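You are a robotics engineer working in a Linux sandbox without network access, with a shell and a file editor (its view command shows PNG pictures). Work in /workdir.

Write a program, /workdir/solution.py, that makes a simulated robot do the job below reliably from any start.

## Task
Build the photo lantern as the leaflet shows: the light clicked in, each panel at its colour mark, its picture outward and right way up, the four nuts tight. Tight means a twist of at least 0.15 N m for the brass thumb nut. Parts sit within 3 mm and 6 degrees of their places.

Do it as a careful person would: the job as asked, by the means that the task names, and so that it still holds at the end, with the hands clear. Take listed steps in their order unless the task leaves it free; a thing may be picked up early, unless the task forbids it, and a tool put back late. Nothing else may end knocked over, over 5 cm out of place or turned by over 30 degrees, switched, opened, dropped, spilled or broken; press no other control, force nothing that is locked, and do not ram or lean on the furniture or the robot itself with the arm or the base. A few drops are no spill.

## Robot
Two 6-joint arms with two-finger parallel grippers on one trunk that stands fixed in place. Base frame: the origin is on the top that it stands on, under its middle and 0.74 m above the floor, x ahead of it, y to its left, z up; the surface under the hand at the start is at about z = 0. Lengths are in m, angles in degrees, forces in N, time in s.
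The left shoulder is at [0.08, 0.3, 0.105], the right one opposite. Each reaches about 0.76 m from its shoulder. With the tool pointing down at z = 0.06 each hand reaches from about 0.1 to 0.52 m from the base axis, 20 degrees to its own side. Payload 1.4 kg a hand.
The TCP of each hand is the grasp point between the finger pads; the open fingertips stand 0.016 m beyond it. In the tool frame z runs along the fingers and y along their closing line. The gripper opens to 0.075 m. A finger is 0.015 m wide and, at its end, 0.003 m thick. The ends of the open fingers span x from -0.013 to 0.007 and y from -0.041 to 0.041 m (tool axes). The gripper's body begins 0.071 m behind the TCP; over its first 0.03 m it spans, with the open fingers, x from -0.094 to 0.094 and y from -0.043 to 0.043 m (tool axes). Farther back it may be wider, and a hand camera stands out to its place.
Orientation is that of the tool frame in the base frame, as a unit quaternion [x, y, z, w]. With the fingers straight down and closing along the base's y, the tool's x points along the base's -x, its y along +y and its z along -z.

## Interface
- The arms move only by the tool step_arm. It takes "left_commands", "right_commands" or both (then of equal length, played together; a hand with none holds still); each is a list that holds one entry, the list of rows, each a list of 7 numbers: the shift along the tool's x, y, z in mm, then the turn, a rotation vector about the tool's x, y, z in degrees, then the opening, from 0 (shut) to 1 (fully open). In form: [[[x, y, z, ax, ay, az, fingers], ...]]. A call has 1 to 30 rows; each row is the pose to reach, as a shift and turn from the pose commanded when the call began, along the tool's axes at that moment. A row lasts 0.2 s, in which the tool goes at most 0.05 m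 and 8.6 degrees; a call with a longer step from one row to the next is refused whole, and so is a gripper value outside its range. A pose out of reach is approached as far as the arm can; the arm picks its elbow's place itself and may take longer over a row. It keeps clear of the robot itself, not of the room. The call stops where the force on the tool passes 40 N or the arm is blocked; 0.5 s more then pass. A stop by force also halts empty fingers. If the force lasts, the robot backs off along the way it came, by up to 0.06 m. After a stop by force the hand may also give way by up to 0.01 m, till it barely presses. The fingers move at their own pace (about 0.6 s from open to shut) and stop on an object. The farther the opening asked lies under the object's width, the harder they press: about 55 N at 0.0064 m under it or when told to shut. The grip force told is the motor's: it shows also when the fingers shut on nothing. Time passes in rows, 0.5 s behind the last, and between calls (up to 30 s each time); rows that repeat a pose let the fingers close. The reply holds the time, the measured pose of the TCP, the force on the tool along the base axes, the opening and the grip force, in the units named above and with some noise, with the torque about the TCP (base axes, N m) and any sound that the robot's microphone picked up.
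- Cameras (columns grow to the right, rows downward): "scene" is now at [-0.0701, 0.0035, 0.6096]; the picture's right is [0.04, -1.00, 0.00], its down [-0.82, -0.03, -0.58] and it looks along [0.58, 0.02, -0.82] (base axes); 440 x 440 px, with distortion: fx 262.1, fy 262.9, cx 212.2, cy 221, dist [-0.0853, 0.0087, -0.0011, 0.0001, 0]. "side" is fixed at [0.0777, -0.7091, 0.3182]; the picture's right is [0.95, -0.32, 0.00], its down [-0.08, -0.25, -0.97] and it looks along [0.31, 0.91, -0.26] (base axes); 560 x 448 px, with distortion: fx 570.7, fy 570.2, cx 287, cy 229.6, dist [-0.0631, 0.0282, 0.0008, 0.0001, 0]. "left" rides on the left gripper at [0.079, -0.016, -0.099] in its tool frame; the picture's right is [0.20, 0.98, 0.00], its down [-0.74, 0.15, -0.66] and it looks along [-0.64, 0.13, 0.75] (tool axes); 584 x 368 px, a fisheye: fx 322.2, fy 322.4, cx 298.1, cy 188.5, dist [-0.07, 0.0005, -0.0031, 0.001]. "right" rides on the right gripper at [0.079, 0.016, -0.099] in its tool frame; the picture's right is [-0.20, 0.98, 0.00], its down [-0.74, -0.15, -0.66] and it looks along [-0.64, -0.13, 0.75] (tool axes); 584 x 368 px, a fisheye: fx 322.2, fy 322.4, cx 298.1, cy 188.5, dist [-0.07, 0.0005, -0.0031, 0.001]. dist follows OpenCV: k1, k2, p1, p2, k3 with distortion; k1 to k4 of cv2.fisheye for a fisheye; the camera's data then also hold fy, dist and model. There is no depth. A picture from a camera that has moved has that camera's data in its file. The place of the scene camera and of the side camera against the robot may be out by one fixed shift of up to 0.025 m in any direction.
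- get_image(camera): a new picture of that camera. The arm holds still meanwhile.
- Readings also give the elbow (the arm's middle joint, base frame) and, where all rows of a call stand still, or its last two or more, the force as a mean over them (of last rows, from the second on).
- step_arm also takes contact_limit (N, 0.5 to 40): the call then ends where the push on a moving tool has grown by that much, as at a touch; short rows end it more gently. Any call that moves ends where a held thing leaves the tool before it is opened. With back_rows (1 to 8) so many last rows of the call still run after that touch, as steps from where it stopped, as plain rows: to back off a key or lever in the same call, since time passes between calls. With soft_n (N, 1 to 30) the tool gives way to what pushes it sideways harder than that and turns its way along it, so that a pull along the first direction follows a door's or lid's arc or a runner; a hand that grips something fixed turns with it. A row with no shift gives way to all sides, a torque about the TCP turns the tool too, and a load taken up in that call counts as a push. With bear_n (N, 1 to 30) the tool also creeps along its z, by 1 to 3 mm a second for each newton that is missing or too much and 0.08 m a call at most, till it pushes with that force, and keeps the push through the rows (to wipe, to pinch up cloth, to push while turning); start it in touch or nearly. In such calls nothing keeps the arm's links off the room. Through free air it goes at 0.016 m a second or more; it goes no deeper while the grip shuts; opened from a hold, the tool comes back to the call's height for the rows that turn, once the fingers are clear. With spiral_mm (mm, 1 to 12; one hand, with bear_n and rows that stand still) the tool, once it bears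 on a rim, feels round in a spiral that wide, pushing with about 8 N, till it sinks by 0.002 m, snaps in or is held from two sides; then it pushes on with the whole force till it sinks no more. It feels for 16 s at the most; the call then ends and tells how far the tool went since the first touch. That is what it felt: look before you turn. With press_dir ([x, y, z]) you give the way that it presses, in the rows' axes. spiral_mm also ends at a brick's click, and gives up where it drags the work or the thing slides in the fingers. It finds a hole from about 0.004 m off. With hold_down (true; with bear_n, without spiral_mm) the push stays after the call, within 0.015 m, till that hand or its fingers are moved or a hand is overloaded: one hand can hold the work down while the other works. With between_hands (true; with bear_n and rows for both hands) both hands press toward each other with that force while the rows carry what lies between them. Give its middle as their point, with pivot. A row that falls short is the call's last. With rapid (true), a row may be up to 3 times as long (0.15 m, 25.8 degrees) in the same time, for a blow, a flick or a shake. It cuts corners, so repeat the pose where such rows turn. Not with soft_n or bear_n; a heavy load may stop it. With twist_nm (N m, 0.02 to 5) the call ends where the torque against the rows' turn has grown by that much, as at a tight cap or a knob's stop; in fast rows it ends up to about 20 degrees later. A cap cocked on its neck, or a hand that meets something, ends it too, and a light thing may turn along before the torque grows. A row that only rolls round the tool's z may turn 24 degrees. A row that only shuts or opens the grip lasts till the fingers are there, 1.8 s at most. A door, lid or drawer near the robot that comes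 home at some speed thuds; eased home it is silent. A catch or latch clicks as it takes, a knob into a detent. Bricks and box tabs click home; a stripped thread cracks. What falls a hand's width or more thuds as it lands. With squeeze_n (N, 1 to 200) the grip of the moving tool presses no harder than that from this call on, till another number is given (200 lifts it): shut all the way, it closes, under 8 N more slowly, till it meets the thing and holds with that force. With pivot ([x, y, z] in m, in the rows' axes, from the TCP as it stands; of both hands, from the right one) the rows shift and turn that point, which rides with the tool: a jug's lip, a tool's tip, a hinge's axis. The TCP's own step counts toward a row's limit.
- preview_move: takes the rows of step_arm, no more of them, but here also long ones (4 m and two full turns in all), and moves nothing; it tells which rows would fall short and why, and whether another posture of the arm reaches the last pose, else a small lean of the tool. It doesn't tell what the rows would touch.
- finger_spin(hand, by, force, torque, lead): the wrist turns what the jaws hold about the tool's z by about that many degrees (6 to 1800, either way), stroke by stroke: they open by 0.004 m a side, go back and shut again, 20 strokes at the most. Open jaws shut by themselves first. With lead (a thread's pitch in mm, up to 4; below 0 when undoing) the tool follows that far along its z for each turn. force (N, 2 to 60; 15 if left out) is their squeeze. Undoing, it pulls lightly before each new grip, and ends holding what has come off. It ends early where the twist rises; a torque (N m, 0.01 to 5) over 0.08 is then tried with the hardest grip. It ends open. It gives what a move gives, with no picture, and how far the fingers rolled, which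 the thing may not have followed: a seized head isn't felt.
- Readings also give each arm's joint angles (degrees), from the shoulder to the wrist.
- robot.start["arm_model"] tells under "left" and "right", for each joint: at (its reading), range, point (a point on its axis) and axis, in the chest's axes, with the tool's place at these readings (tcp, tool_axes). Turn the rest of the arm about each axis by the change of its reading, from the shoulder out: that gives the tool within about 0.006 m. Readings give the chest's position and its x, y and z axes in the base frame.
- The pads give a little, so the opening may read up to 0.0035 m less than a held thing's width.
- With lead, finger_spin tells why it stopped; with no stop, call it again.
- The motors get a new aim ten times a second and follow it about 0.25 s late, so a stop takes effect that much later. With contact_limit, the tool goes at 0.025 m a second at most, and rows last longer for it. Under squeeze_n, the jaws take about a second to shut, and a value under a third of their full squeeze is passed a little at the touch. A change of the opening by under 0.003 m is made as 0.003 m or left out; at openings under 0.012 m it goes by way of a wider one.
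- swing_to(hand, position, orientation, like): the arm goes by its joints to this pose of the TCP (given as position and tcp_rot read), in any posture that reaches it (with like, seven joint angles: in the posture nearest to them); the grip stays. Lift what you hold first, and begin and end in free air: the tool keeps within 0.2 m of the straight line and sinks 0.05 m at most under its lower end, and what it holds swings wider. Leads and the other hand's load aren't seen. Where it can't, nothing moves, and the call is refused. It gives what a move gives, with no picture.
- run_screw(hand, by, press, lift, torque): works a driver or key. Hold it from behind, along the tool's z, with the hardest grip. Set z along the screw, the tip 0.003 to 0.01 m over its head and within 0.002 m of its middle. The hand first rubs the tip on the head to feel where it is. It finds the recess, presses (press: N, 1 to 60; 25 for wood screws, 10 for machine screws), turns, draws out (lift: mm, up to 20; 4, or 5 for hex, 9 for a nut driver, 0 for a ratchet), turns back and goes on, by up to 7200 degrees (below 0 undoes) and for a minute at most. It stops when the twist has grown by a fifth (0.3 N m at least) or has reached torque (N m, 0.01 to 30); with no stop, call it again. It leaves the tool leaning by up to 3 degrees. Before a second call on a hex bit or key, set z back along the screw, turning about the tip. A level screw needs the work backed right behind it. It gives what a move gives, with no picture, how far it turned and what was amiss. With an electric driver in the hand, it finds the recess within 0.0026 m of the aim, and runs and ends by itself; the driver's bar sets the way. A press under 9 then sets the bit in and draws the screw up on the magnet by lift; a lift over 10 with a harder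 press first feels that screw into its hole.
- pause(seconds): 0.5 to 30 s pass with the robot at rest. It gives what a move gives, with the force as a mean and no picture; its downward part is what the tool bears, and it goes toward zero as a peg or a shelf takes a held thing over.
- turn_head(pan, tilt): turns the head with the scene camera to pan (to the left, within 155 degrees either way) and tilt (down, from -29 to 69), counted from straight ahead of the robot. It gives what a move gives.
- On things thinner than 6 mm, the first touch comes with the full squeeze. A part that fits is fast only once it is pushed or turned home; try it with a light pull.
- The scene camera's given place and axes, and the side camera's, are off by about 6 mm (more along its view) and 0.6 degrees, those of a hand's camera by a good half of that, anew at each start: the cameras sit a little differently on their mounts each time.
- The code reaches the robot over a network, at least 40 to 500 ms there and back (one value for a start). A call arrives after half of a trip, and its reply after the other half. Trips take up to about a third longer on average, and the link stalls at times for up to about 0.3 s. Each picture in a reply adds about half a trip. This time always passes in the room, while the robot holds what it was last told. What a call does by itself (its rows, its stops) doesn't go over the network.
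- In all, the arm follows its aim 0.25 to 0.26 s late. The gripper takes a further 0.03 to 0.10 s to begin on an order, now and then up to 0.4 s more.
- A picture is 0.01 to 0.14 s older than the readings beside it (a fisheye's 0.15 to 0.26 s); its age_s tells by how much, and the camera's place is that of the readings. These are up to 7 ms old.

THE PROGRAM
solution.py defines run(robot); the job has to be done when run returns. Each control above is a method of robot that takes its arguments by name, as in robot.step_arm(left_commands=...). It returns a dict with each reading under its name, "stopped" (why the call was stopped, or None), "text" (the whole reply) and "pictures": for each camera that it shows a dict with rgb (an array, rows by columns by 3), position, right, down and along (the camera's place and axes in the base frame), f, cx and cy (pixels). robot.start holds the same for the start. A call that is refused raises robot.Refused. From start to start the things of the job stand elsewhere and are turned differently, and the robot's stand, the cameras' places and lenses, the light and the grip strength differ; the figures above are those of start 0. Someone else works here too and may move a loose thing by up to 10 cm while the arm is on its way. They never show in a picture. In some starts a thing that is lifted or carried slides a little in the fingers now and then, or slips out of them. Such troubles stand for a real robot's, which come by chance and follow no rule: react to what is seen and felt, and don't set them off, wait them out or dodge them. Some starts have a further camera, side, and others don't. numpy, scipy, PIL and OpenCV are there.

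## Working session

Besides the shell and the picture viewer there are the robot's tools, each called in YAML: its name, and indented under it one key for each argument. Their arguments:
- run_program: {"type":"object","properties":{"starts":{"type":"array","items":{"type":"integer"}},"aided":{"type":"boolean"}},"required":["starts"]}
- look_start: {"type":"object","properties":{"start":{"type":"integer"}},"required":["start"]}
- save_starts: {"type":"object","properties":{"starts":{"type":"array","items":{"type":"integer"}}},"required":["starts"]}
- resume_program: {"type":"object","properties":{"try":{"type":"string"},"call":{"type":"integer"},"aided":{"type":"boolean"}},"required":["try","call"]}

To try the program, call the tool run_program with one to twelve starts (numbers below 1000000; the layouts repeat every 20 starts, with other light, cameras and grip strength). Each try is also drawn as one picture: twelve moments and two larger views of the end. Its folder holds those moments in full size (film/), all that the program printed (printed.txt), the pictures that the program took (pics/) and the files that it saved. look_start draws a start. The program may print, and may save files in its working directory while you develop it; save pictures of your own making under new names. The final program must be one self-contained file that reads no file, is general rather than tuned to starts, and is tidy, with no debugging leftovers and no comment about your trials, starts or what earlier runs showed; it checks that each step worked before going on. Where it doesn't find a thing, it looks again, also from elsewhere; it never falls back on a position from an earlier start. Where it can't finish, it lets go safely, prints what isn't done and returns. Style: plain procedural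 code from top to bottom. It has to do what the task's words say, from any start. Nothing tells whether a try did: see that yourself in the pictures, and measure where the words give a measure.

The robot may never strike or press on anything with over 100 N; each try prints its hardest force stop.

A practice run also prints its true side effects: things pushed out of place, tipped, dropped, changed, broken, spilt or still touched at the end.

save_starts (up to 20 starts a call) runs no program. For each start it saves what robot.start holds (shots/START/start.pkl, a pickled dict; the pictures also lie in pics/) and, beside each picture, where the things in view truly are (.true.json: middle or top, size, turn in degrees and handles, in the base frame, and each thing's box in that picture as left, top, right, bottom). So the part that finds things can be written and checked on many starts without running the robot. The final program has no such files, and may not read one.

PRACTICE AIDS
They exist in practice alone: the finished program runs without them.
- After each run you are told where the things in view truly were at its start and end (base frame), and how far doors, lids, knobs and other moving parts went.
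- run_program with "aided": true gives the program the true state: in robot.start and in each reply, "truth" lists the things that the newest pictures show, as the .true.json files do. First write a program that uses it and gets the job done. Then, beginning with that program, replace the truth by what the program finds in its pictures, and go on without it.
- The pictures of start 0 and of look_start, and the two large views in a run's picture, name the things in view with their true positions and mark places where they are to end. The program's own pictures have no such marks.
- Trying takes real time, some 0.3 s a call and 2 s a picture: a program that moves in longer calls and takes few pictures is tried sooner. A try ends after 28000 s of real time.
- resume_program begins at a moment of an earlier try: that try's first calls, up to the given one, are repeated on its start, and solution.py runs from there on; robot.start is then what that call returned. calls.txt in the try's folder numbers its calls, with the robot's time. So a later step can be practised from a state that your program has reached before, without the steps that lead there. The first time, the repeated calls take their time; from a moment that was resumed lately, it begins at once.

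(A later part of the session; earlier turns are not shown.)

```bash
cd /workdir; cat src/plan.py src/hold.py
```

```text
# ---------------------------------------------------------------- reach, clearance and routes

def facing(yaw, lean=0.0, spin=0.0):
    """Fingers leaning from straight down toward the bearing yaw, then turned by spin about themselves."""
    return turn(yaw) @ rot((0, -lean, 0)) @ turn(spin) @ rot((0, 180, 0))


def lifted(T, height):
    return pose((0, 0, height)) @ T


def foot_of(hand):
    return carry(from_robot(), arms[hand]["points"][0])


def bearing(hand, point):
    """Bearing of a point of the kit's frame from an arm's foot."""
    return heading(np.array(point[:2]) - foot_of(hand)[:2])


def nearest_hands(point):
    return sorted(HANDS, key=lambda hand: np.linalg.norm(foot_of(hand)[:2] - point[:2]))


def reach(hand, T, near=None):
    """Joint readings that put the tool at T, and their margin to the joints' ends."""
    plain = inv(from_robot()) @ T
    if near is None:
        ahead = heading(carry(plain, (-44, 0, -170)) - arms[hand]["points"][0])
        spin = wrap(np.degrees(np.arctan2(-plain[0, 1], plain[1, 1])) - ahead)
        guess = (-SIDE_OF[hand] * ahead, 15, 85, 60, 90, SIDE_OF[hand] * spin)
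        near, margin = solve(hand, lambda q: chain(hand, q)[0], plain, guess)
        if margin < -12:
            return near, margin
    return solve(hand, lambda q: tool_at(hand, q), T, near)


def need(hand, T, near=None):
    q, margin = reach(hand, T, arms[hand]["goal"] if near is None else near)
    if margin < 0:
        raise Failed("a pose is out of the %s arm's reach" % hand)
    return q


def obstacles(hand, later=()):
    """All that an arm can run into: by name the things that it doesn't hold, by number the other arm's parts.

    The other arm counts where it is and in its later postures."""
    parts = {name: (thing["shape"], place_of(name)) for name, thing in things.items() if thing["hand"] != hand}
    arm = arms[other(hand)]
    parts.update(enumerate(part for q in (arm["q"], *later) for part in arm_parts(other(hand), q, arm["jaws"])))
    return parts


def fixtures():
    """The things that no hand holds."""
    return {name: (thing["shape"], place_of(name)) for name, thing in things.items() if not thing["hand"]}


def distance(points, shape):
    return min((points @ planes[:, :3].T + planes[:, 3]).max(1).min() for planes in shape["solids"])


def clearance(hand, q, gap, around, close=(), load=True):
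    """How far the arm and its load stay from the obstacles, up to 30 mm; those it works on count as 7 mm farther."""
    moving = arm_parts(hand, q, gap)
    moving += [(thing["shape"], moving[0][1] @ in_holder(name))
               for name, thing in things.items() if load and thing["hand"] == hand]
    centres = np.array([carry(T, shape["centre"]) for shape, T in moving])
    radii = np.array([shape["radius"] for shape, _ in moving])
    least = 30.0
    for name, (shape, T) in around.items():
        back = inv(T)
        extra = 7 if name in close else 0 if isinstance(name, str) else -30 if shape is JOINT else -12
        local = carry(back, centres)
        bounds = np.min([(local @ planes[:, :3].T + planes[:, 3]).max(1) for planes in shape["solids"]], 0) - radii
        for k in np.nonzero(bounds + extra < least)[0]:
            part, between = moving[k][0], back @ moving[k][1]
            least = min(least, extra + distance(carry(between, part["points"]), shape),
                        extra + distance(carry(inv(between), shape["points"]), part))
    return least


def joint_path(hand, q0, q1):
    ends = difference(chain(hand, q1)[0], chain(hand, q0)[0])
    n = int(max(np.linalg.norm(ends[:3]) / 26, np.linalg.norm(ends[3:]) / 6.5, np.abs(q1 - q0).max() / 6)) + 1
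    return list(np.linspace(q0, q1, n + 1)[1:])


def straight_path(hand, T, step=12.0, start=None):
    q = arms[hand]["goal"] if start is None else start
    T0 = tool_at(hand, q)
    way = difference(T, T0)
    n = int(max(np.linalg.norm(way[:3]) / step, np.linalg.norm(way[3:]) / 6)) + 1
    path = []
    for k in range(1, n + 1):
        q = need(hand, pose(T0[:3, 3] + way[:3] * k / n, rot(way[3:] * k / n) @ T0[:3, :3]), q)
        path.append(q)
    return path


def glide(hand, T, step=12.0, jaws=None):
    """To T in a straight line, by so many mm a row."""
    follow(hand, straight_path(hand, T, step), jaws)


def rest_joints(hand):
    foot = foot_of(hand)
    return reach(hand, pose((foot[0] + 235, foot[1], 250), facing(0, 28)))[0]


def raised(hand, q):
    """Postures above q and back toward the arm's foot, leaning as far forward as the wrist needs for their height."""
    T = tool_at(hand, q)
    ahead = turn(bearing(hand, T[:3, 3]))
    found = []
    for back, height in ((0, 30), (0, 75), (0, 130), (50, 40), (90, 110)):
        for lean in (0, 10, 22, 36):
            R = ahead @ rot((0, -lean, 0)) @ ahead.T @ T[:3, :3]
            above, margin = reach(hand, pose(T[:3, 3] + ahead @ (-back, 0, height), R), q)
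            if margin > 1:
                found.append(above)
                break
    return found


def draw_off(hand, rise, jaws=None):
    """Lifts a hand straight up; it leans forward where the wrist needs that."""
    T = tool(hand)
    ahead = turn(bearing(hand, T[:3, 3]))
    path = [arms[hand]["goal"]]
    lean = 0.0
    for height in np.linspace(0, rise, int(rise / 8) + 2)[1:]:
        for lean in lean + np.arange(5) * 2.0:
            R = ahead @ rot((0, -lean, 0)) @ ahead.T @ T[:3, :3]
            q, margin = reach(hand, pose(T[:3, 3] + (0, 0, height), R), path[-1])
            if margin > 0.5:
                path.append(q)
                break
    follow(hand, path[1:] or path, jaws)


def route(hand, goal, gap):
    """The shortest way to the joint angles goal, by a few postures between, that keeps clear of everything."""
    around = obstacles(hand)
    starts, ends = [arms[hand]["goal"], *raised(hand, arms[hand]["goal"])], [goal, *raised(hand, goal)]
    nodes = starts + ends + [rest_joints(hand)]
    last, rest = len(starts), len(nodes) - 1
    limits = [(tool_at(hand, q)[:3, 3], clearance(hand, q, gap, around) - 1.5) for q in (starts[0], goal)]
    if limits[1][1] < -3:
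        raise Failed("the %s arm has no room at its goal" % hand)
    slack = {}

    def slack_of(a, b):
        if (a, b) not in slack:
            slack[a, b] = 0.0
            n = 2 * len(joint_path(hand, nodes[a], nodes[b]))
            for q in np.linspace(nodes[a], nodes[b], n + 1)[1:]:
                point = tool_at(hand, q)[:3, 3]
                wanted = min(18, *(room + 0.12 * np.linalg.norm(point - end) for end, room in limits))
                slack[a, b] = min(slack[a, b], clearance(hand, q, gap, around) - wanted)
                if slack[a, b] < -8:
                    break
        return slack[a, b]

    ways = [list(dict.fromkeys([0, a, *middle, b, last])) for a in range(last) for b in range(last, rest)
            for middle in ((), (rest,))]
    ways.sort(key=lambda way: sum(np.linalg.norm(nodes[a] - nodes[b]) + 4 for a, b in zip(way, way[1:])))
    for least in (0, -3, -6):
        for way in ways:
            if all(slack_of(a, b) >= least for a, b in zip(way, way[1:])):
                log("   route", hand, way, least)  #DBG
                return [q for a, b in zip(way, way[1:]) for q in joint_path(hand, nodes[a], nodes[b]) + [nodes[b]]]
    raise Failed("the %s arm found no free way" % hand)


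def travel(hand, goal, jaws=None):
    """Through free air to a pose or to joint angles."""
    if np.ndim(goal) == 2:
        goal = need(hand, goal, reach(hand, goal)[0])
    gap = max(arms[hand]["gap"], arms[hand]["jaws"] if jaws is None else jaws)
    follow(hand, route(hand, goal, gap), jaws)
    learn_sag(hand)


def rest(hand, aside=0.0):
    """Parks an arm high up, swung outward by at least so many degrees."""
    q = rest_joints(hand)
    q[0] = min(q[0] - aside, arms[hand]["goal"][0]) if np.abs(arms[hand]["goal"] - q)[1:].max() < 3 else q[0] - aside
    if np.abs(arms[hand]["goal"] - q).max() > 3:
        travel(hand, q)


def view_pose(hand, target, R, distance, below=14.0):
    """Tool pose with the axes R whose camera sees target at this distance, so many degrees clear of its axis."""
    way = rot((below, 0, 0)) @ (0, 0, 1)
    return pose(np.array(target, float) - R @ carry(mount_of(hand), way * distance), R)


def in_view(hand, q, name):
    """The points of a thing's edges, in the kit's frame, that a hand's camera would see from the joint angles q."""
    parts = blockers_for(hand, q)
    shape, T = parts[name]
    seen = visible_pieces(link["robot"].start["pictures"][hand], shape, T, all_but(parts, name))
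    return carry(tool_at(hand, q) @ mount_of(hand) @ T, seen[:, :3])


def go_and_watch(hand, target, names, later=(), distances=(170, 205, 240, 280, 330)):
    """Takes an empty hand to where its camera sees most of the named things near the point target."""
    around = obstacles(hand, later)
    views = []
    for yaw in bearing(hand, target) + np.array([0, 30, -30, 60, -60]):
        for lean in (14, 28, 42, 55, 66):
            for distance in distances:
                q, margin = reach(hand, view_pose(hand, target, facing(yaw, lean), distance, 12))
                if margin < 2 or clearance(hand, q, OPEN, around) < 16:
                    continue
                score = (150 / distance) ** 2
                for name in names:
                    off = np.linalg.norm(in_view(hand, q, name) - target, axis=1)
                    score *= (0.5 + (1 / (1 + (off / 40) ** 2)).sum()) ** (1.5 / len(names))
                views.append((-score, yaw, lean, distance, q))
                break
    for view in sorted(views, key=lambda view: view[0])[:5]:
        log("   watch", hand, names, np.array(view[:4]))  #DBG
        try:
            travel(hand, view[-1], OPEN)
            return True
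        except Failed:
            continue
    return False


# ---------------------------------------------------------------- picking up and fitting in

PAD = np.array([-2.0, 0.0, 7.5])
# Heights over an opening: to carry a part there, and to line it up.
CARRY, HOVER = 22.0, 3.5
# How far a part may have slid in the fingers, along the tool's axes, and the base in its frame.
SLIDE = np.array([7.0, 0.3, 7.0, 0.5, 7.0, 0.5])
BASE_PLAY = np.array([0.5, 0.5, 0.03, 0.03, 0.03, 0.4])


def grip(point, yaw, lean):
    """The tool's pose, in a part's frame, with its pads at point."""
    return pose(point, facing(yaw, lean)) @ pose(-PAD)


def ease_at(hand, stops, gap, around, close, least):
    """How easily a hand takes some poses: 1 with ample reach and room. It gives up once that is under least."""
    score, joints = 1.0, []
    for T in stops:
        q, margin = reach(hand, T)
        joints.append(q)
        score = min(score, margin / 5)
        if score <= least:
            return score
    for q in joints:
        score = min(score, clearance(hand, q, gap, around, close, False) / 9)
        if score <= least:
            break
    return score


def choose_grip(name, options, gap, rise, fall, close, least=0.25):
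    """The first of the options (hand, grip, goal) with reach, room and a view at both ends, or else the best."""
    start = place_of(name)
    around = fixtures()
    best = (least, None)
    for hand, G, goal in options:
        stops = [start @ G, lifted(start @ G, rise), goal @ G, lifted(goal @ G, fall),
                 lifted(goal @ G, fall / 2), lifted(start @ G, rise / 2)]
        score = ease_at(hand, stops, gap, around, (name, *close), best[0])
        if score > best[0]:
            score = min(score, 0.3 + len(in_view(hand, reach(hand, stops[1])[0], name)) / 50)
        if score > best[0]:
            best = (score, (hand, G, goal))
            if score >= 1:
                break
    if best[1] is None:
        raise Failed("no way was found to hold the %s" % name)
    log("grip", name, best[0], best[1][0], "fingers", (start @ best[1][1])[:3, 2], best[1][1][:3, 3])  #DBG
    return best[1]


def in_tool_axes(name, sigma):
    """The covariance of a held thing's pose whose spread is given along the tool's axes."""
    R = np.kron(np.eye(2), things[name]["pose"][:3, :3])
    return R.T @ np.diag(np.square(sigma)) @ R


def take_hold(hand, name, point, flat):
    """Notes a thing as held at its point: the pads centre it and square it to themselves."""
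    X = inv(tool(hand)) @ place_of(name)
    across = X[1, :3]
    if flat:
        k = np.abs(across).argmax()
        squared = np.eye(3)[k] * np.sign(across[k])
    else:
        squared = unit(across * (1, 1, 0))
    R = X[:3, :3] @ rot(np.degrees(np.cross(squared, across)))
    log("   held at", carry(X, point), "gap", arms[hand]["gap"], np.degrees(np.cross(squared, across)))  #DBG
    put(name, pose(carry(X, point) * (1, 0, 1), R) @ pose(-np.array(point)), np.zeros(6), hand, middle=point)
    loosen(name, in_tool_axes(name, (1.5, 0.25, 1.5, 0.4, 1.5, 0.4 if flat else 1.5)))
    things[name]["width"] = arms[hand]["gap"]


def pick(hand, name, G, width, rise, doubt, flat, spare=14.0):
    """Grips and lifts a thing, looking at it from above and again between the fingers."""
    rest(other(hand), 40 * (place_of(name)[1, 3] * SIDE_OF[hand] < 0))
    above = need(hand, lifted(place_of(name) @ G, rise), reach(hand, place_of(name) @ G)[0])
    around = obstacles(hand)
    wide = [gap for gap in (OPEN, (OPEN + width + spare) / 2) if clearance(hand, above, gap, around, [name]) > 10]
    travel(hand, above, (wide + [width + spare])[0])
    loosen(name, doubt)
    if not observe([hand], name, doubt=np.array(doubt) * 3):
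        raise Failed("the %s wasn't where it had been" % name)
    for tolerance in (1.8, 2.4, 3.0):
        glide(hand, lifted(place_of(name) @ G, rise), jaws=width + spare)
        glide(hand, lifted(place_of(name) @ G, rise * 0.45), 7)
        learn_sag(hand, 1.0)
        glide(hand, place_of(name) @ G, 5)
        learn_sag(hand, 0.5)
        loosen(name, np.array(doubt) / 3)
        if sight([look(hand)], name, np.array(doubt) * 2) == 0:
            break
        log("   arrived", difference(place_of(name) @ G, tool(hand)))  #DBG
        if np.linalg.norm(difference(place_of(name) @ G, tool(hand))[:3]) < tolerance:
            set_jaws(hand, 0)
            if max(width - 4.5, 0.4) < arms[hand]["gap"] < width + 1.5:
                take_hold(hand, name, carry(G, PAD), flat)
                draw_off(hand, min(rise, 28))
                return check_hold(name)
            log("   bad gap", arms[hand]["gap"])  #DBG
            set_jaws(hand, width + spare)
            break
    draw_off(hand, rise)
    raise Failed("the %s wasn't gripped" % name)


def holding(name, T):
    """The tool's pose that puts the held thing at T."""
    return T @ inv(in_holder(name))


def check_hold(name):
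    gap, width = arms[things[name]["hand"]]["gap"], things[name]["width"]
    if gap < max(width - 3, width / 2):
        raise Failed("the %s left the fingers" % name)


def measure_held(name, others=()):
    """Looks with both cameras at how the held thing lies in the fingers, and at the things it is to meet."""
    hand = things[name]["hand"]
    check_hold(name)
    loosen(name, in_tool_axes(name, SLIDE / 7))
    if not observe((hand, other(hand)), name, *others, doubt=in_tool_axes(name, SLIDE)):
        raise Failed("the %s isn't seen in the fingers" % name)


def bring(name, goal, height, others, later=()):
    """Takes the held thing to a height over its goal, and has the other hand watch it there."""
    hand = things[name]["hand"]
    if np.linalg.norm(off_goal(name, goal)[:2]) < 12:
        glide(hand, holding(name, lifted(goal, height + CARRY)), 7)
    else:
        travel(hand, holding(name, lifted(goal, height + CARRY)))
    check_hold(name)
    later = [*later, *(need(hand, holding(name, lifted(goal, z))) for z in (height / 2, 0))]
    go_and_watch(other(hand), goal[:3, 3] + (0, 0, height + 10), [name, *others], later)
    measure_held(name, [thing for thing in others if thing != "base"])


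def ramp_to(hand, q, gain):
    """Comes down to q the same way each time, so that friction leaves the same lag, and learns that lag."""
    arm = arms[hand]
    rise = jacobian(hand, q)[2]
    ways = np.where(np.abs(rise) > 0.4, np.sign(rise), 1)
    aim = q + arm["sag"] - ways * FRICTION
    aims = [aim + ways * (0.8, 1, 1, 0.9, 0.9, 0.9) * k for k in (1, 1, 1, 0.75, 0.5, 0.25, 0, 0, 0)]
    arm["goal"] = q
    play(hand, in_rows(hand, arm["aim"], np.clip(aims, arm["limits"][:, 0] + 0.2, arm["limits"][:, 1] - 0.2)))
    arm["sag"] += gain * np.clip(q - arm["q"], -0.8, 0.8)


def off_goal(name, T, point=(0, 0, 0)):
    return carry(place_of(name), point) - carry(T, point)


def sink(name, goal, points, tolerance, depth, others=()):
    """Brings points of the held thing just over their places at goal(), and lowers it by the shoulder alone.

    The other joints stay stuck where they are, so the thing comes down where it was measured.
    Returns how far it went in."""
    hand = things[name]["hand"]
    arm = arms[hand]
    points = np.array(points, float)
    shoulder = np.eye(6)[1]
    for n in range(18):
        q = need(hand, holding(name, goal()))
        shoulder_up = shoulder / jacobian(hand, q, carry(in_holder(name), points[0]))[2, 1]
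        ramp_to(hand, q + shoulder_up * (HOVER + 2 * (n < 2)), max(0.8 / (1 + 0.4 * n), 0.25))
        if n == 1:
            measure_held(name, others)
        down = tool_at(hand, arm["q"] + shoulder * (q - arm["q"])) @ in_holder(name)
        miss = (carry(down, points) - carry(goal(), points)) @ goal()[:3, :2]
        log("   home", n, miss.ravel(), "z", off_goal(name, goal(), points[0])[2].round(1))  #DBG
        if n > 1 and (np.abs(miss) < np.array(tolerance) * (1 + n / 16)).all():
            break
    way = shoulder_up * (off_goal(name, goal(), points[0])[2] + depth)
    arm["goal"] = arm["q"] - way
    play(hand, [arm["aim"] - way * k for k in (0.2, 0.4, 0.6, 0.8, 1, 1)])
    off = off_goal(name, goal(), points[0])
    log("   sank", off, arm["force"])  #DBG
    return -off[2] if np.hypot(off[0], off[1]) < 3 else 0.0


def wiggle(name, T, size, spin, pivot=(0, 0, 0)):
    """Circles the held thing's aim round T, so that it can fall into a hole that it stands on."""
    hand = things[name]["hand"]
    path = [arms[hand]["goal"]]
    for k in range(25):
        r, a = min(1, (k + 1) / 8, (24 - k) / 5), k * np.pi / 4
        shake = pose(r * np.array(size) * (np.cos(a), np.sin(a), 0), turn(r * spin * np.sin(0.7 * a)))
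        path.append(need(hand, holding(name, T @ pose(pivot) @ shake @ pose(-np.array(pivot))), path[-1]))
    follow(hand, path[1:])
    loosen("base", BASE_PLAY)


def lower(name, T, slack=1.2, step=7.0):
    """Lowers a held thing, which is guided, to T; wiggles it where it hangs. True if it gets there."""
    hand = things[name]["hand"]
    stuck = 0
    while stuck < 4:
        level = max(off_goal(name, T)[2] - (14 if stuck else 32), 0)
        glide(hand, holding(name, lifted(T, level - 2.5)), step)
        if off_goal(name, T)[2] - level > slack:
            stuck += 1
            wiggle(name, lifted(T, max(off_goal(name, T)[2] - 5, -3)), 1.5 + stuck, 1.0 + stuck)
        log("   lower", level, difference(place_of(name), T), arms[hand]["force"], stuck)  #DBG
        if off_goal(name, T)[2] < slack:
            return True
    return False


def press(hand, tip, force, rows=6):
    """Leans the joints' aims off their places so that a point of the tool pushes straight down with force."""
    arm = arms[hand]
    torques = np.degrees(jacobian(hand, arm["q"], tip)[2]) * -force / 1000
    aim = np.clip(arm["q"] + arm["sag"] + torques / STIFFNESS, arm["limits"][:, 0] + 0.2, arm["limits"][:, 1] - 0.2)
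    arm["goal"] = arm["q"].copy()
    play(hand, in_rows(hand, arm["aim"], np.linspace(arm["aim"], aim, rows + 1)[1:]))


def ease(hand):
    """Takes the aims back to where the joints are, so that the hand pushes on nothing."""
    arm = arms[hand]
    arm["goal"] = arm["q"].copy()
    play(hand, in_rows(hand, arm["aim"], np.linspace(arm["aim"], arm["q"] + arm["sag"], 4)[1:]))


def resting(name, R, spot):
    """The pose, with the axes R, in which a part touches the ground at spot."""
    shape = things[name]["shape"]
    return pose(spot - (*(R @ shape["centre"])[:2], (shape["points"] @ R[2]).min()), R)


def touch_down(name, goal):
    """Takes the held part to its goal on the mat, going on downward till it must have touched."""
    hand = things[name]["hand"]
    travel(hand, holding(name, lifted(goal, 25)))
    check_hold(name)
    observe([hand], name, doubt=in_tool_axes(name, SLIDE))
    glide(hand, holding(name, lifted(goal, 7)), 6)
    learn_sag(hand, 1.0)
    glide(hand, holding(name, lifted(goal, -4)), 2.5)
    log("   touch down", difference(place_of(name), goal), arms[hand]["force"])  #DBG


def let_go(name, sigma, rise, spare=10.0):
    """Opens the fingers a little and draws them off upward."""
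    hand = things[name]["hand"]
    ease(hand)
    put(name, place_of(name), sigma)
    loosen("base", BASE_PLAY)
    set_jaws(hand, things[name]["width"] + spare)
    draw_off(hand, rise)
```

```bash
cd /workdir; cat src/steps.py src/nuts.py
```

```text
# ---------------------------------------------------------------- the steps of the leaflet

POST_TOP = FLOOR + POST_HEIGHT


def on_base(T, height=0.0):
    return place_of("base") @ lifted(T, height)


def back_off(name, T):
    """Lifts the held thing clear after a miss, which may have shifted the base."""
    glide(things[name]["hand"], holding(name, lifted(T, 9)))
    loosen("base", BASE_PLAY)


def check_place(name, goal, sigma, tolerance=2.0):
    """Looks at a part with both cameras, from other places too if need be; it must be at its goal."""
    middle = things[name]["shape"]["centre"]
    for hand in (None, *nearest_hands(goal[:3, 3])):
        put(name, on_base(goal), sigma, middle=middle)
        if hand:
            rest(other(hand))
            go_and_watch(hand, carry(on_base(goal), 1.7 * middle), [name])
        seen = observe([hand] if hand else HANDS, name, doubt=(0.5, 0.5, 8, 1, 1, 1))
        off = difference(place_of(name), on_base(goal))
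        log("PLACED", name, seen, off)  #DBG
        if seen and np.abs(off[:3]).max() < tolerance and np.abs(off[3:5]).max() < 4:
            return
    raise Failed("the %s doesn't sit in its place" % name)


def fit_light(name):
    if not things[name]["hand"]:
        start = place_of(name)
        options = [(hand, inv(pose(R=start)) @ grip((0, 0, 15.5), yaw, lean),
                    pose((0, 0, BASE_TOP), turn(end - yaw) @ start[:3, :3]))
                   for lean in (15, 22, 30, 38) for hand in nearest_hands(start[:3, 3]) for end in range(-180, 180, 15)
                   for yaw in bearing(hand, start[:3, 3]) + np.array([0, -40, 40])
                   if abs(wrap(end - bearing(hand, (0, 0)))) < 80]
        hand, G, things[name]["goal"] = choose_grip(name, options, 52, 35, 115, ("board", "base"))
        pick(hand, name, G, 44, 35, (3, 3, 0.2, 0.2, 0.2, 0.1), False)
    hand, goal = things[name]["hand"], things[name]["goal"]
    travel(hand, holding("light", on_base(goal, 115)))
    check_hold(name)
    sight([look(hand)], "light", in_tool_axes("light", SLIDE))
    glide(hand, holding("light", on_base(goal, CARRY)))
    go_and_watch(other(hand), (0, 0, 45), ["light", "base"])
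    measure_held("light")
    for _ in range(5):
        if sink("light", lambda: on_base(goal, RING_TOP - BASE_TOP), [(0, 0, 0)], (0.5, 0.5), 5) > 0.9:
            break
        back_off("light", on_base(goal, RING_TOP - BASE_TOP))
    let_go("light", (1, 1, 1, 1, 1, 0.1), 22, 7)
    log("light", difference(place_of("light"), on_base(goal)))  #DBG
    click_light(hand, goal)


def click_light(hand, goal):
    """Presses the middle of the light with the shut fingers until it clicks."""
    tip = np.array([0, 0, FINGER_PROFILE[0, 0]])
    top = pose(on_base(goal, 25.5)[:3, 3], tool(hand)) @ pose(-tip)
    glide(hand, lifted(top, 14), jaws=6)
    learn_sag(hand)
    link["heard"] = ""
    glide(hand, lifted(top, -3), 4)
    log("   on light", difference(tool(hand), top))  #DBG
    for force in (12, 19, 25, 30, 34):
        press(hand, tip, force, 3)
        log("   press", force, difference(tool(hand), top), arms[hand]["force"])  #DBG
        if "heard" in link["heard"] or np.linalg.norm(difference(tool(hand), top)[:3]) > 6 + force / 2:
            break
    ease(hand)
    glide(hand, lifted(top, 30), 8)
    draw_off(hand, 70, 40)
    put("light", on_base(goal), (0.5, 0.5, 2, 2, 2, 0.1))
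    loosen("base", BASE_PLAY)
    check_place("light", goal, (0.5, 0.5, 2, 2, 2, 0.1))


def fit_post(name, rod):
    entry = ROD_TOP - FLOOR
    if not things[name]["hand"]:
        options = [(hand, grip((0, 0, height), yaw, lean), pose((*rod, FLOOR), turn(end - yaw)))
                   for lean in (22, 28, 34, 40, 46) for height in (64, 54) for hand in HANDS
                   for yaw in (0, -90, 90) for end in (0, -90, 90)]
        hand, G, things[name]["goal"] = choose_grip(name, options, 32, 40, entry + CARRY, ("base",))
        pick(hand, name, G, 20, 45, (1, 1, 0.2, 0.3, 0.3, 2), True)
    goal = things[name]["goal"]
    bring(name, on_base(goal), entry, ["base"])
    for _ in range(5):
        if sink(name, lambda: on_base(goal, entry), [(0, 0, 0)], (0.7, 0.7), 8) > 4:
            break
        back_off(name, on_base(goal, entry))
    else:
        raise Failed("the %s didn't go onto its rod" % name)
    if not lower(name, on_base(goal)):
        raise Failed("the %s stuck on its rod" % name)
    let_go(name, (0.6, 0.6, 2, 0.3, 0.3, 1.5), 75)
    check_place(name, goal, (0.6, 0.6, 0.5, 0.4, 0.4, 2))


def slots_for(goal):
    """The two posts at a panel's goal, and the panel's pose with its foot level in the mouths of their slots."""
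    posts, mouths = [], []
    for y in (-45, 45):
        rod = carry(on_base(goal), (0, y, 0))
        posts.append(min(POSTS, key=lambda post: np.linalg.norm(place_of(post)[:3, 3] - rod)))
        T = place_of(posts[-1])
        inward = np.round(T[:3, :3].T @ on_base(goal)[:3, 1] * -np.sign(y))
        mouths.append(carry(T, inward * 8 + (0, 0, POST_HEIGHT)))
    along = mouths[1] - mouths[0]
    return posts, pose((mouths[0] + mouths[1]) / 2, turn(np.degrees(np.arctan2(-along[0], along[1]))))


def stand_and_regrip(name, G):
    """Stands the held panel on the mat between the loosened fingers, and takes it again with the grip G."""
    hand = things[name]["hand"]
    around, grips = fixtures(), (inv(in_holder(name)), G)
    spots = [np.array([x, y * SIDE_OF[hand], MAT_TOP]) for y in (125, 165, 205, 245, 285, 95) for x in (-30, -65, 0, 60)]
    best = (0.25, None)
    for spot in spots:
        for off in (0, 30, -30, 60, -60):
            T = pose(spot, turn(bearing(hand, spot) + off - heading(G[:3, 2])))
            edge = carry(T, [(0, y, 6) for y in range(-38, 39, 4)])
            room = min(distance(carry(inv(place), edge), shape) + 20 * (key in ("board", "room"))
                       for key, (shape, place) in around.items())
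            if room > 20 and best[0] < 1:
                stops = [lifted(T, height) @ each for height in (0, 30) for each in grips]
                best = max(best, (ease_at(hand, stops, 8, around, (), best[0]), T), key=lambda pair: pair[0])
    if best[1] is None:
        raise Failed("no place was found to stand the %s" % name)
    log("stand", best[0], six(best[1]))  #DBG
    touch_down(name, best[1])
    ease(hand)
    put(name, place_of(name), (1, 1, 1, 1, 1, 1))
    set_jaws(hand, 8)
    glide(hand, place_of(name) @ G, 2)
    learn_sag(hand)
    set_jaws(hand, 0)
    if arms[hand]["gap"] < 0.8:
        raise Failed("the %s fell over" % name)
    take_hold(hand, name, carry(G, PAD), True)
    loosen(name, in_tool_axes(name, SLIDE / 3))
    draw_off(hand, 28)


def take_panel(name, goal, fall, posts):
    """Takes a panel from its stand; where no one grip suits both the stand and the slots, it is changed on the way."""
    grips = [(hand, grip((0, 0, PANEL_HEIGHT - depth), yaw, first), grip((0, 0, PANEL_HEIGHT - depth), yaw, last))
             for first, last in [(lean, lean) for lean in (24, 30, 36, 42, 48)]
             + [(first, last) for first in (28, 20, 10) for last in (38, 44, 50, 55)]
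             for depth in (16, 24) for hand in HANDS[::-1] for yaw in (90, -90)]
    options = [(hand, G, goal @ later @ inv(G)) for hand, G, later in grips]
    hand, G, end = choose_grip(name, options, 16, 30, fall, ("base", *posts))
    pick(hand, name, G, 3, 32, (1, 1.5, 0.2, 0.2, 1.5, 1), True)
    if not np.allclose(end, goal):
        stand_and_regrip(name, inv(goal) @ end @ G)


def fit_panel(name, colour):
    """One corner goes into its slot first, well short of the slot's back; pushed there, it lets the other in."""
    goal = pose(R=turn(SIDES[colour])) @ pose((45, 0, BASE_TOP))
    entry = POST_TOP - BASE_TOP
    posts = slots_for(goal)[0]
    if not things[name]["hand"]:
        take_panel(name, goal, entry + CARRY, posts)
    hand = things[name]["hand"]
    bring(name, on_base(goal), entry, posts)
    near = -np.sign(in_holder(name)[2, 1])
    corner = np.array([0, near * 38.4, 0])

    def tilted(inward, height, tilt):
        return slots_for(goal)[1] @ pose(corner + (0, -near * inward, height), rot((-near * tilt, 0, 0))) @ pose(-corner)

    for attempt in range(5):
        depth = sink(name, lambda: tilted(1.3, 0, 4.5), [corner, -corner], [(0.3, 0.9), (0.6, 9)], 4.5, posts)
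        if depth < 2.5 and attempt:
            wiggle(name, tilted(1.3, -4.5, 4.5), (2.5, 0.5, 0), 0)
            depth = -off_goal(name, tilted(1.3, 0, 4.5), corner)[2]
        if depth > 2.5:
            glide(hand, holding(name, tilted(-1.5, -5, 4.5)), 1)
            log("   pushed", difference(place_of(name), tilted(0, -5, 4.5)), arms[hand]["force"])  #DBG
            follow(hand, [need(hand, holding(name, tilted(-1.5, -5 - k * 0.5, 4.5 - k * 0.5))) for k in range(1, 10)])
            for spin in (0, 2, 3.5):
                if spin:
                    wiggle(name, tilted(-1.5, -7, 0), (0.5, 1, 0), spin, corner)
                depth = -off_goal(name, tilted(0, 0, 0), -corner)[2]
                log("   second", spin, depth, difference(place_of(name), tilted(0, 0, 0)), arms[hand]["force"])  #DBG
                if depth > 5:
                    break
            if depth > 5:
                break
        back_off(name, tilted(1.3, 0, 4.5))
        for post in posts:
            loosen(post, (0.5, 0.5, 0, 0.3, 0.3, 1.5))
    else:
        raise Failed("the %s panel didn't go into its slots" % colour)
    measure_held(name, posts)
    if not lower(name, on_base(goal)):
        raise Failed("the %s panel stuck in its slots" % colour)
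    let_go(name, (0.6, 0.6, 2, 0.3, 0.3, 1.5), 50)
    for post in posts:
        loosen(post, (0.5, 0.5, 0, 0.3, 0.3, 1.5))
    check_place(name, goal, (0.7, 0.7, 1.5, 0.4, 0.5, 0.7))


def fit_roof(name):
    entry = ROD_TOP - POST_TOP
    if not things[name]["hand"]:
        start = place_of(name)
        options = [(hand, grip((0, 0, 29), yaw, lean), pose((0, 0, POST_TOP), turn(end)))
                   for lean in (18, 26, 34) for hand in HANDS for off in (0, 20, -20, 40, -40, 60, -60)
                   for yaw in [bearing(hand, start[:3, 3]) + off - rvec(start)[2]]
                   for end in (0, 90, 180, 270) if abs(wrap(end + yaw - bearing(hand, (0, 0)))) < 50]
        hand, G, things[name]["goal"] = choose_grip(name, options, 32, 35, entry + CARRY, ("base",))
        pick(hand, name, G, 20, 35, (2, 2, 1, 1, 1, 2), False)
    goal = things[name]["goal"]
    bring(name, on_base(goal), entry, ["base"])
    holes = np.c_[RODS, np.zeros(4)]
    for _ in range(5):
        if sink("roof", lambda: on_base(goal, entry), holes, (0.9, 0.9), 9) > 5:
            break
        back_off("roof", on_base(goal, entry))
    else:
        raise Failed("the roof didn't go onto the rods")
    if not lower("roof", on_base(goal)):
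        raise Failed("the roof stuck on the rods")
    let_go("roof", (0.6, 0.6, 2, 0.3, 0.3, 1.5), 35)
    check_place("roof", goal, (0.8, 0.8, 1, 0.5, 0.5, 0.8))


# ---------------------------------------------------------------- the nuts

KNURL = np.array([0, 0, 14.0])
ROOF_TOP = POST_TOP + ROOF_PLATE
PITCH = 0.8
LANTERN = ("board", "base", "roof", *POSTS, *PANELS)


def free_spots(name, hand):
    """The places on the mat, on a hand's own side, with the most room round them."""
    around = [part for key, part in fixtures().items() if key not in (name, "board", "room")]
    spots = [np.array([x, y * SIDE_OF[hand], MAT_TOP]) for x in (-55, -25, -80) for y in (185, 150, 220, 255, 285)]
    room = [min(80, *(distance(carry(inv(T), [spot + (0, 0, 10)]), shape) for shape, T in around)) for spot in spots]
    return [spots[k] for k in np.argsort(-np.array(room), kind="stable")[:3] if room[k] > 28]


def tipping_grips(name, middle, change):
    """Ways to take a round part by its middle and set it on a free spot with its axis tipped upward by change.

    A hand leans farthest both ways when it faces well aside of its arm, so that is how the part is set down."""
    start = place_of(name)
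    points = things[name]["shape"]["points"]
    options = []
    for hand in nearest_hands(start[:3, 3]):
        if 25 < tilt_of(start) < 155:
            yaws = [(heading(-start[:3, 2]), -1), (heading(start[:3, 2]), 1)]
        else:
            yaws = [(bearing(hand, start[:3, 3]) + off, way) for off in (0, 35, -35, 70, -70) for way in (-1, 1)]
        for spot in free_spots(name, hand):
            for yaw, way in yaws:
                for last in ([8 + way * 44] if change else (22, 32, 10, 42, -12)):
                    first, point = last - way * change, np.array(middle, float)
                    R = start[:3, :3].T @ facing(yaw, first)
                    for lean in (first, last):
                        up = R @ facing(0, lean)[2]
                        point += up * max(13.3 + lean / 40 - point @ up + (points @ up).min(), 0)
                    options += [(hand, pose(point, R) @ pose(-PAD),
                                 resting(name, facing(bearing(hand, spot) + off, last) @ R.T, spot))
                                for off in (65, -65, 80, -80)]
    return options


def right_nut(name):
    """Tips a nut upward by up to a quarter turn, or else lays it where that can be done."""
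    tilt = tilt_of(place_of(name))
    change = tilt - 90 if tilt > 135 else tilt
    try:
        options = tipping_grips(name, (0, 0, 12), change - 6) + tipping_grips(name, (0, 0, 12), change - 14)
        hand, G, goal = choose_grip(name, options, 33, 30, 25, ("board", "room"), 0.65)
    except Failed:
        hand, G, goal = choose_grip(name, tipping_grips(name, (0, 0, 12), 0), 33, 30, 25, ("board", "room"))
    pick(hand, name, G, NUT_WIDTH, 30, (2, 2, 0.3, 0.3, 0.3, 0.1), False, 10)
    touch_down(name, goal)
    let_go(name, (2, 2, 1, 1, 1, 1), 30, 14)
    if not inspect(name, (*carry(goal, (0, 0, 10))[:2], 0)):
        raise Failed("the %s isn't where it was set down" % name)


def at_rod(rod, height, yaw, lean):
    """The tool's pose with its pads on the knurl of a nut whose foot is at this height on a rod."""
    return on_base(pose((*rod, height))) @ grip(KNURL, yaw, lean)


def widest_sweep(hand, name, rod):
    """The stances (bearing, lean) of the longest clockwise stroke that a hand can make round a rod."""
    around = {key: part for key, part in fixtures().items() if key != name}
    best = []
    for lean in (24, 30, 18, 36, 42):
        sweep = []
        for yaw in bearing(hand, rod) + np.arange(75, -76, -10):
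            free = ease_at(hand, [at_rod(rod, ROOF_TOP + 2, yaw, lean)], NUT_WIDTH + 10, around, LANTERN, 0.9) > 0.9
            sweep = sweep + [(yaw, lean)] if free else []
            best = max(best, sweep, key=len)
        if len(best) > 13:
            break
    return np.array(best)


def arc(hand, rod, height, first, last, step, near):
    path = []
    for yaw, lean in np.linspace(first, last, int(np.linalg.norm(last - first) / step) + 2)[1:]:
        near = need(hand, at_rod(rod, height, yaw, lean), near)
        path.append(near)
    return path


def stance(hand):
    """The bearing and the lean of a hand's fingers."""
    T = tool_at(hand, arms[hand]["goal"])
    ahead = np.cross(T[:3, 1], (0, 0, 1))
    return np.array([heading(ahead), np.degrees(np.arctan2(T[:3, 2] @ ahead, -T[2, 2]))])


def stroke(hand, rod, height, first, last):
    """Opens the fingers, swings them back round the rod to first, grips and turns to last."""
    here = [arms[hand]["goal"]] * 2
    now = first + wrap(stance(hand) - first)
    back = arc(hand, rod, height, now, first, 17, here[0])
    forth = arc(hand, rod, height, first, last, 14, back[-1])
    jaws = [NUT_WIDTH + 10] * (len(here + back) + 1) + [NUT_WIDTH - 4.5] * (len(forth) + 2)
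    play(hand, lead_along(hand, here + back + back[-1:] * 3 + forth), jaws, rapid=True)


def set_nut(name, rod):
    """Sets a nut on its rod, collar down, and starts it on the thread."""
    entry = ROD_TOP - ROOF_TOP
    if not things[name]["hand"]:
        for _ in range(6):
            if tilt_of(place_of(name)) > 25:
                right_nut(name)
        start = place_of(name)
        if tilt_of(start) > 25:
            raise Failed("the %s couldn't be stood upright" % name)
        options = [(hand, grip(KNURL, yaw, lean), pose((*rod, ROOF_TOP), turn(bearing(hand, rod) + end - yaw)))
                   for lean in (24, 30, 36, 42) for hand in nearest_hands(start[:3, 3]) for end in (25, 0)
                   for off in (0, 20, -20, 40, -40, 60, -60, 90, -90)
                   for yaw in [bearing(hand, start[:3, 3]) + off - rvec(start)[2]]]
        hand, G, things[name]["goal"] = choose_grip(name, options, 33, 30, entry + CARRY, (*LANTERN, "room"))
        pick(hand, name, G, NUT_WIDTH, 30, (2, 2, 0.3, 0.3, 0.3, 0.1), False, 10)
    hand, goal = things[name]["hand"], things[name]["goal"]
    turned = [reach(hand, holding(name, on_base(goal) @ pose(R=turn(-angle))))[0] for angle in (30, 60)]
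    bring(name, on_base(goal), entry, ["base", "roof"], turned)
    for _ in range(5):
        if sink(name, lambda: on_base(goal, entry), [(0, 0, 0)], (0.6, 0.6), 7) > 2:
            break
        back_off(name, on_base(goal, entry))
    else:
        raise Failed("the %s didn't go onto its rod" % name)
    height = place_of(name)[2, 3]
    path = [arms[hand]["goal"]]
    for angle in range(6, 61, 6):
        q, margin = reach(hand, holding(name, on_base(pose((*rod, height - 3), turn(-angle) @ goal[:3, :3]))), path[-1])
        if margin < 2:
            break
        path.append(q)
    follow(hand, path)
    let_go(name, np.ones(6), 26)
    check_place(name, pose((*rod, ROOF_TOP + 3)), (0.5, 0.5, 1.5, 1, 1, 0.1), 3.5)


def nut_height(name, hand):
    """How far a nut on its rod stands over the roof, seen by the other hand's camera."""
    loosen(name, (0.2, 0.2, 0.7, 0.2, 0.2, 0.1))
    if not observe([other(hand)], name, "roof"):
        log("   nut not seen")  #DBG
    return (inv(place_of("roof")) @ place_of(name))[2, 3] - ROOF_PLATE


def tighten(name, rod):
    """Runs a nut down its rod, stroke by stroke, with the hand that turns it best."""
    near = min(HANDS, key=lambda hand: np.linalg.norm(tool(hand)[:2, 3] - rod))
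    sweeps = {hand: widest_sweep(hand, name, rod) for hand in HANDS}
    hand = max(HANDS, key=lambda hand: len(sweeps[hand]) + 4.5 * (hand == near))
    if len(sweeps[hand]) < 5:
        raise Failed("there is no room to turn the %s" % name)
    first, last = sweeps[hand][[0, -1]]
    if hand != near:
        rest(near)
    height = place_of(name)[2, 3]
    travel(hand, at_rod(rod, height + 24, *(first + last) / 2), NUT_WIDTH + 22)
    later = [reach(hand, at_rod(rod, ROOF_TOP, *between))[0] for between in np.linspace(first, last, 5)]
    go_and_watch(other(hand), np.array([*rod, height + 8]), [name, "roof"], later)
    observe(HANDS, name, "roof")
    for above in (10, 0):
        glide(hand, at_rod(rod, height + above, *(first + last) / 2), 6, NUT_WIDTH + 12)
        learn_sag(hand, 0.8)
    log("sweep", hand, first, last, nut_height(name, hand), nut_truth())  #DBG
    twists = []
    for n in range(40):
        try:
            stroke(hand, rod, max(place_of(name)[2, 3] - 1.5, ROOF_TOP), first, last)
        except Failed:
            log("   stroke stopped")  #DBG
            continue
        twists.append(arms[hand]["torque"][2])
        log_stroke(hand, n)  #DBG
        things[name]["pose"] = lifted(things[name]["pose"], -PITCH * (first - last)[0] / 360)
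        if twists[-1] - np.median(twists[:5]) > 0.2 or n % 4 == 3:
            height = nut_height(name, hand)
            log("   height", height)  #DBG
            if (twists[-1] - np.median(twists[:5]) > 0.2 or n * (first - last)[0] > 2600) and height < 1:
                break
    else:
        raise Failed("the %s didn't get tight" % name)
    after_tight(name, hand, rod, first, last)  #DBG
    ease(hand)
    set_jaws(hand, NUT_WIDTH + 12)
    draw_off(hand, 24)
```

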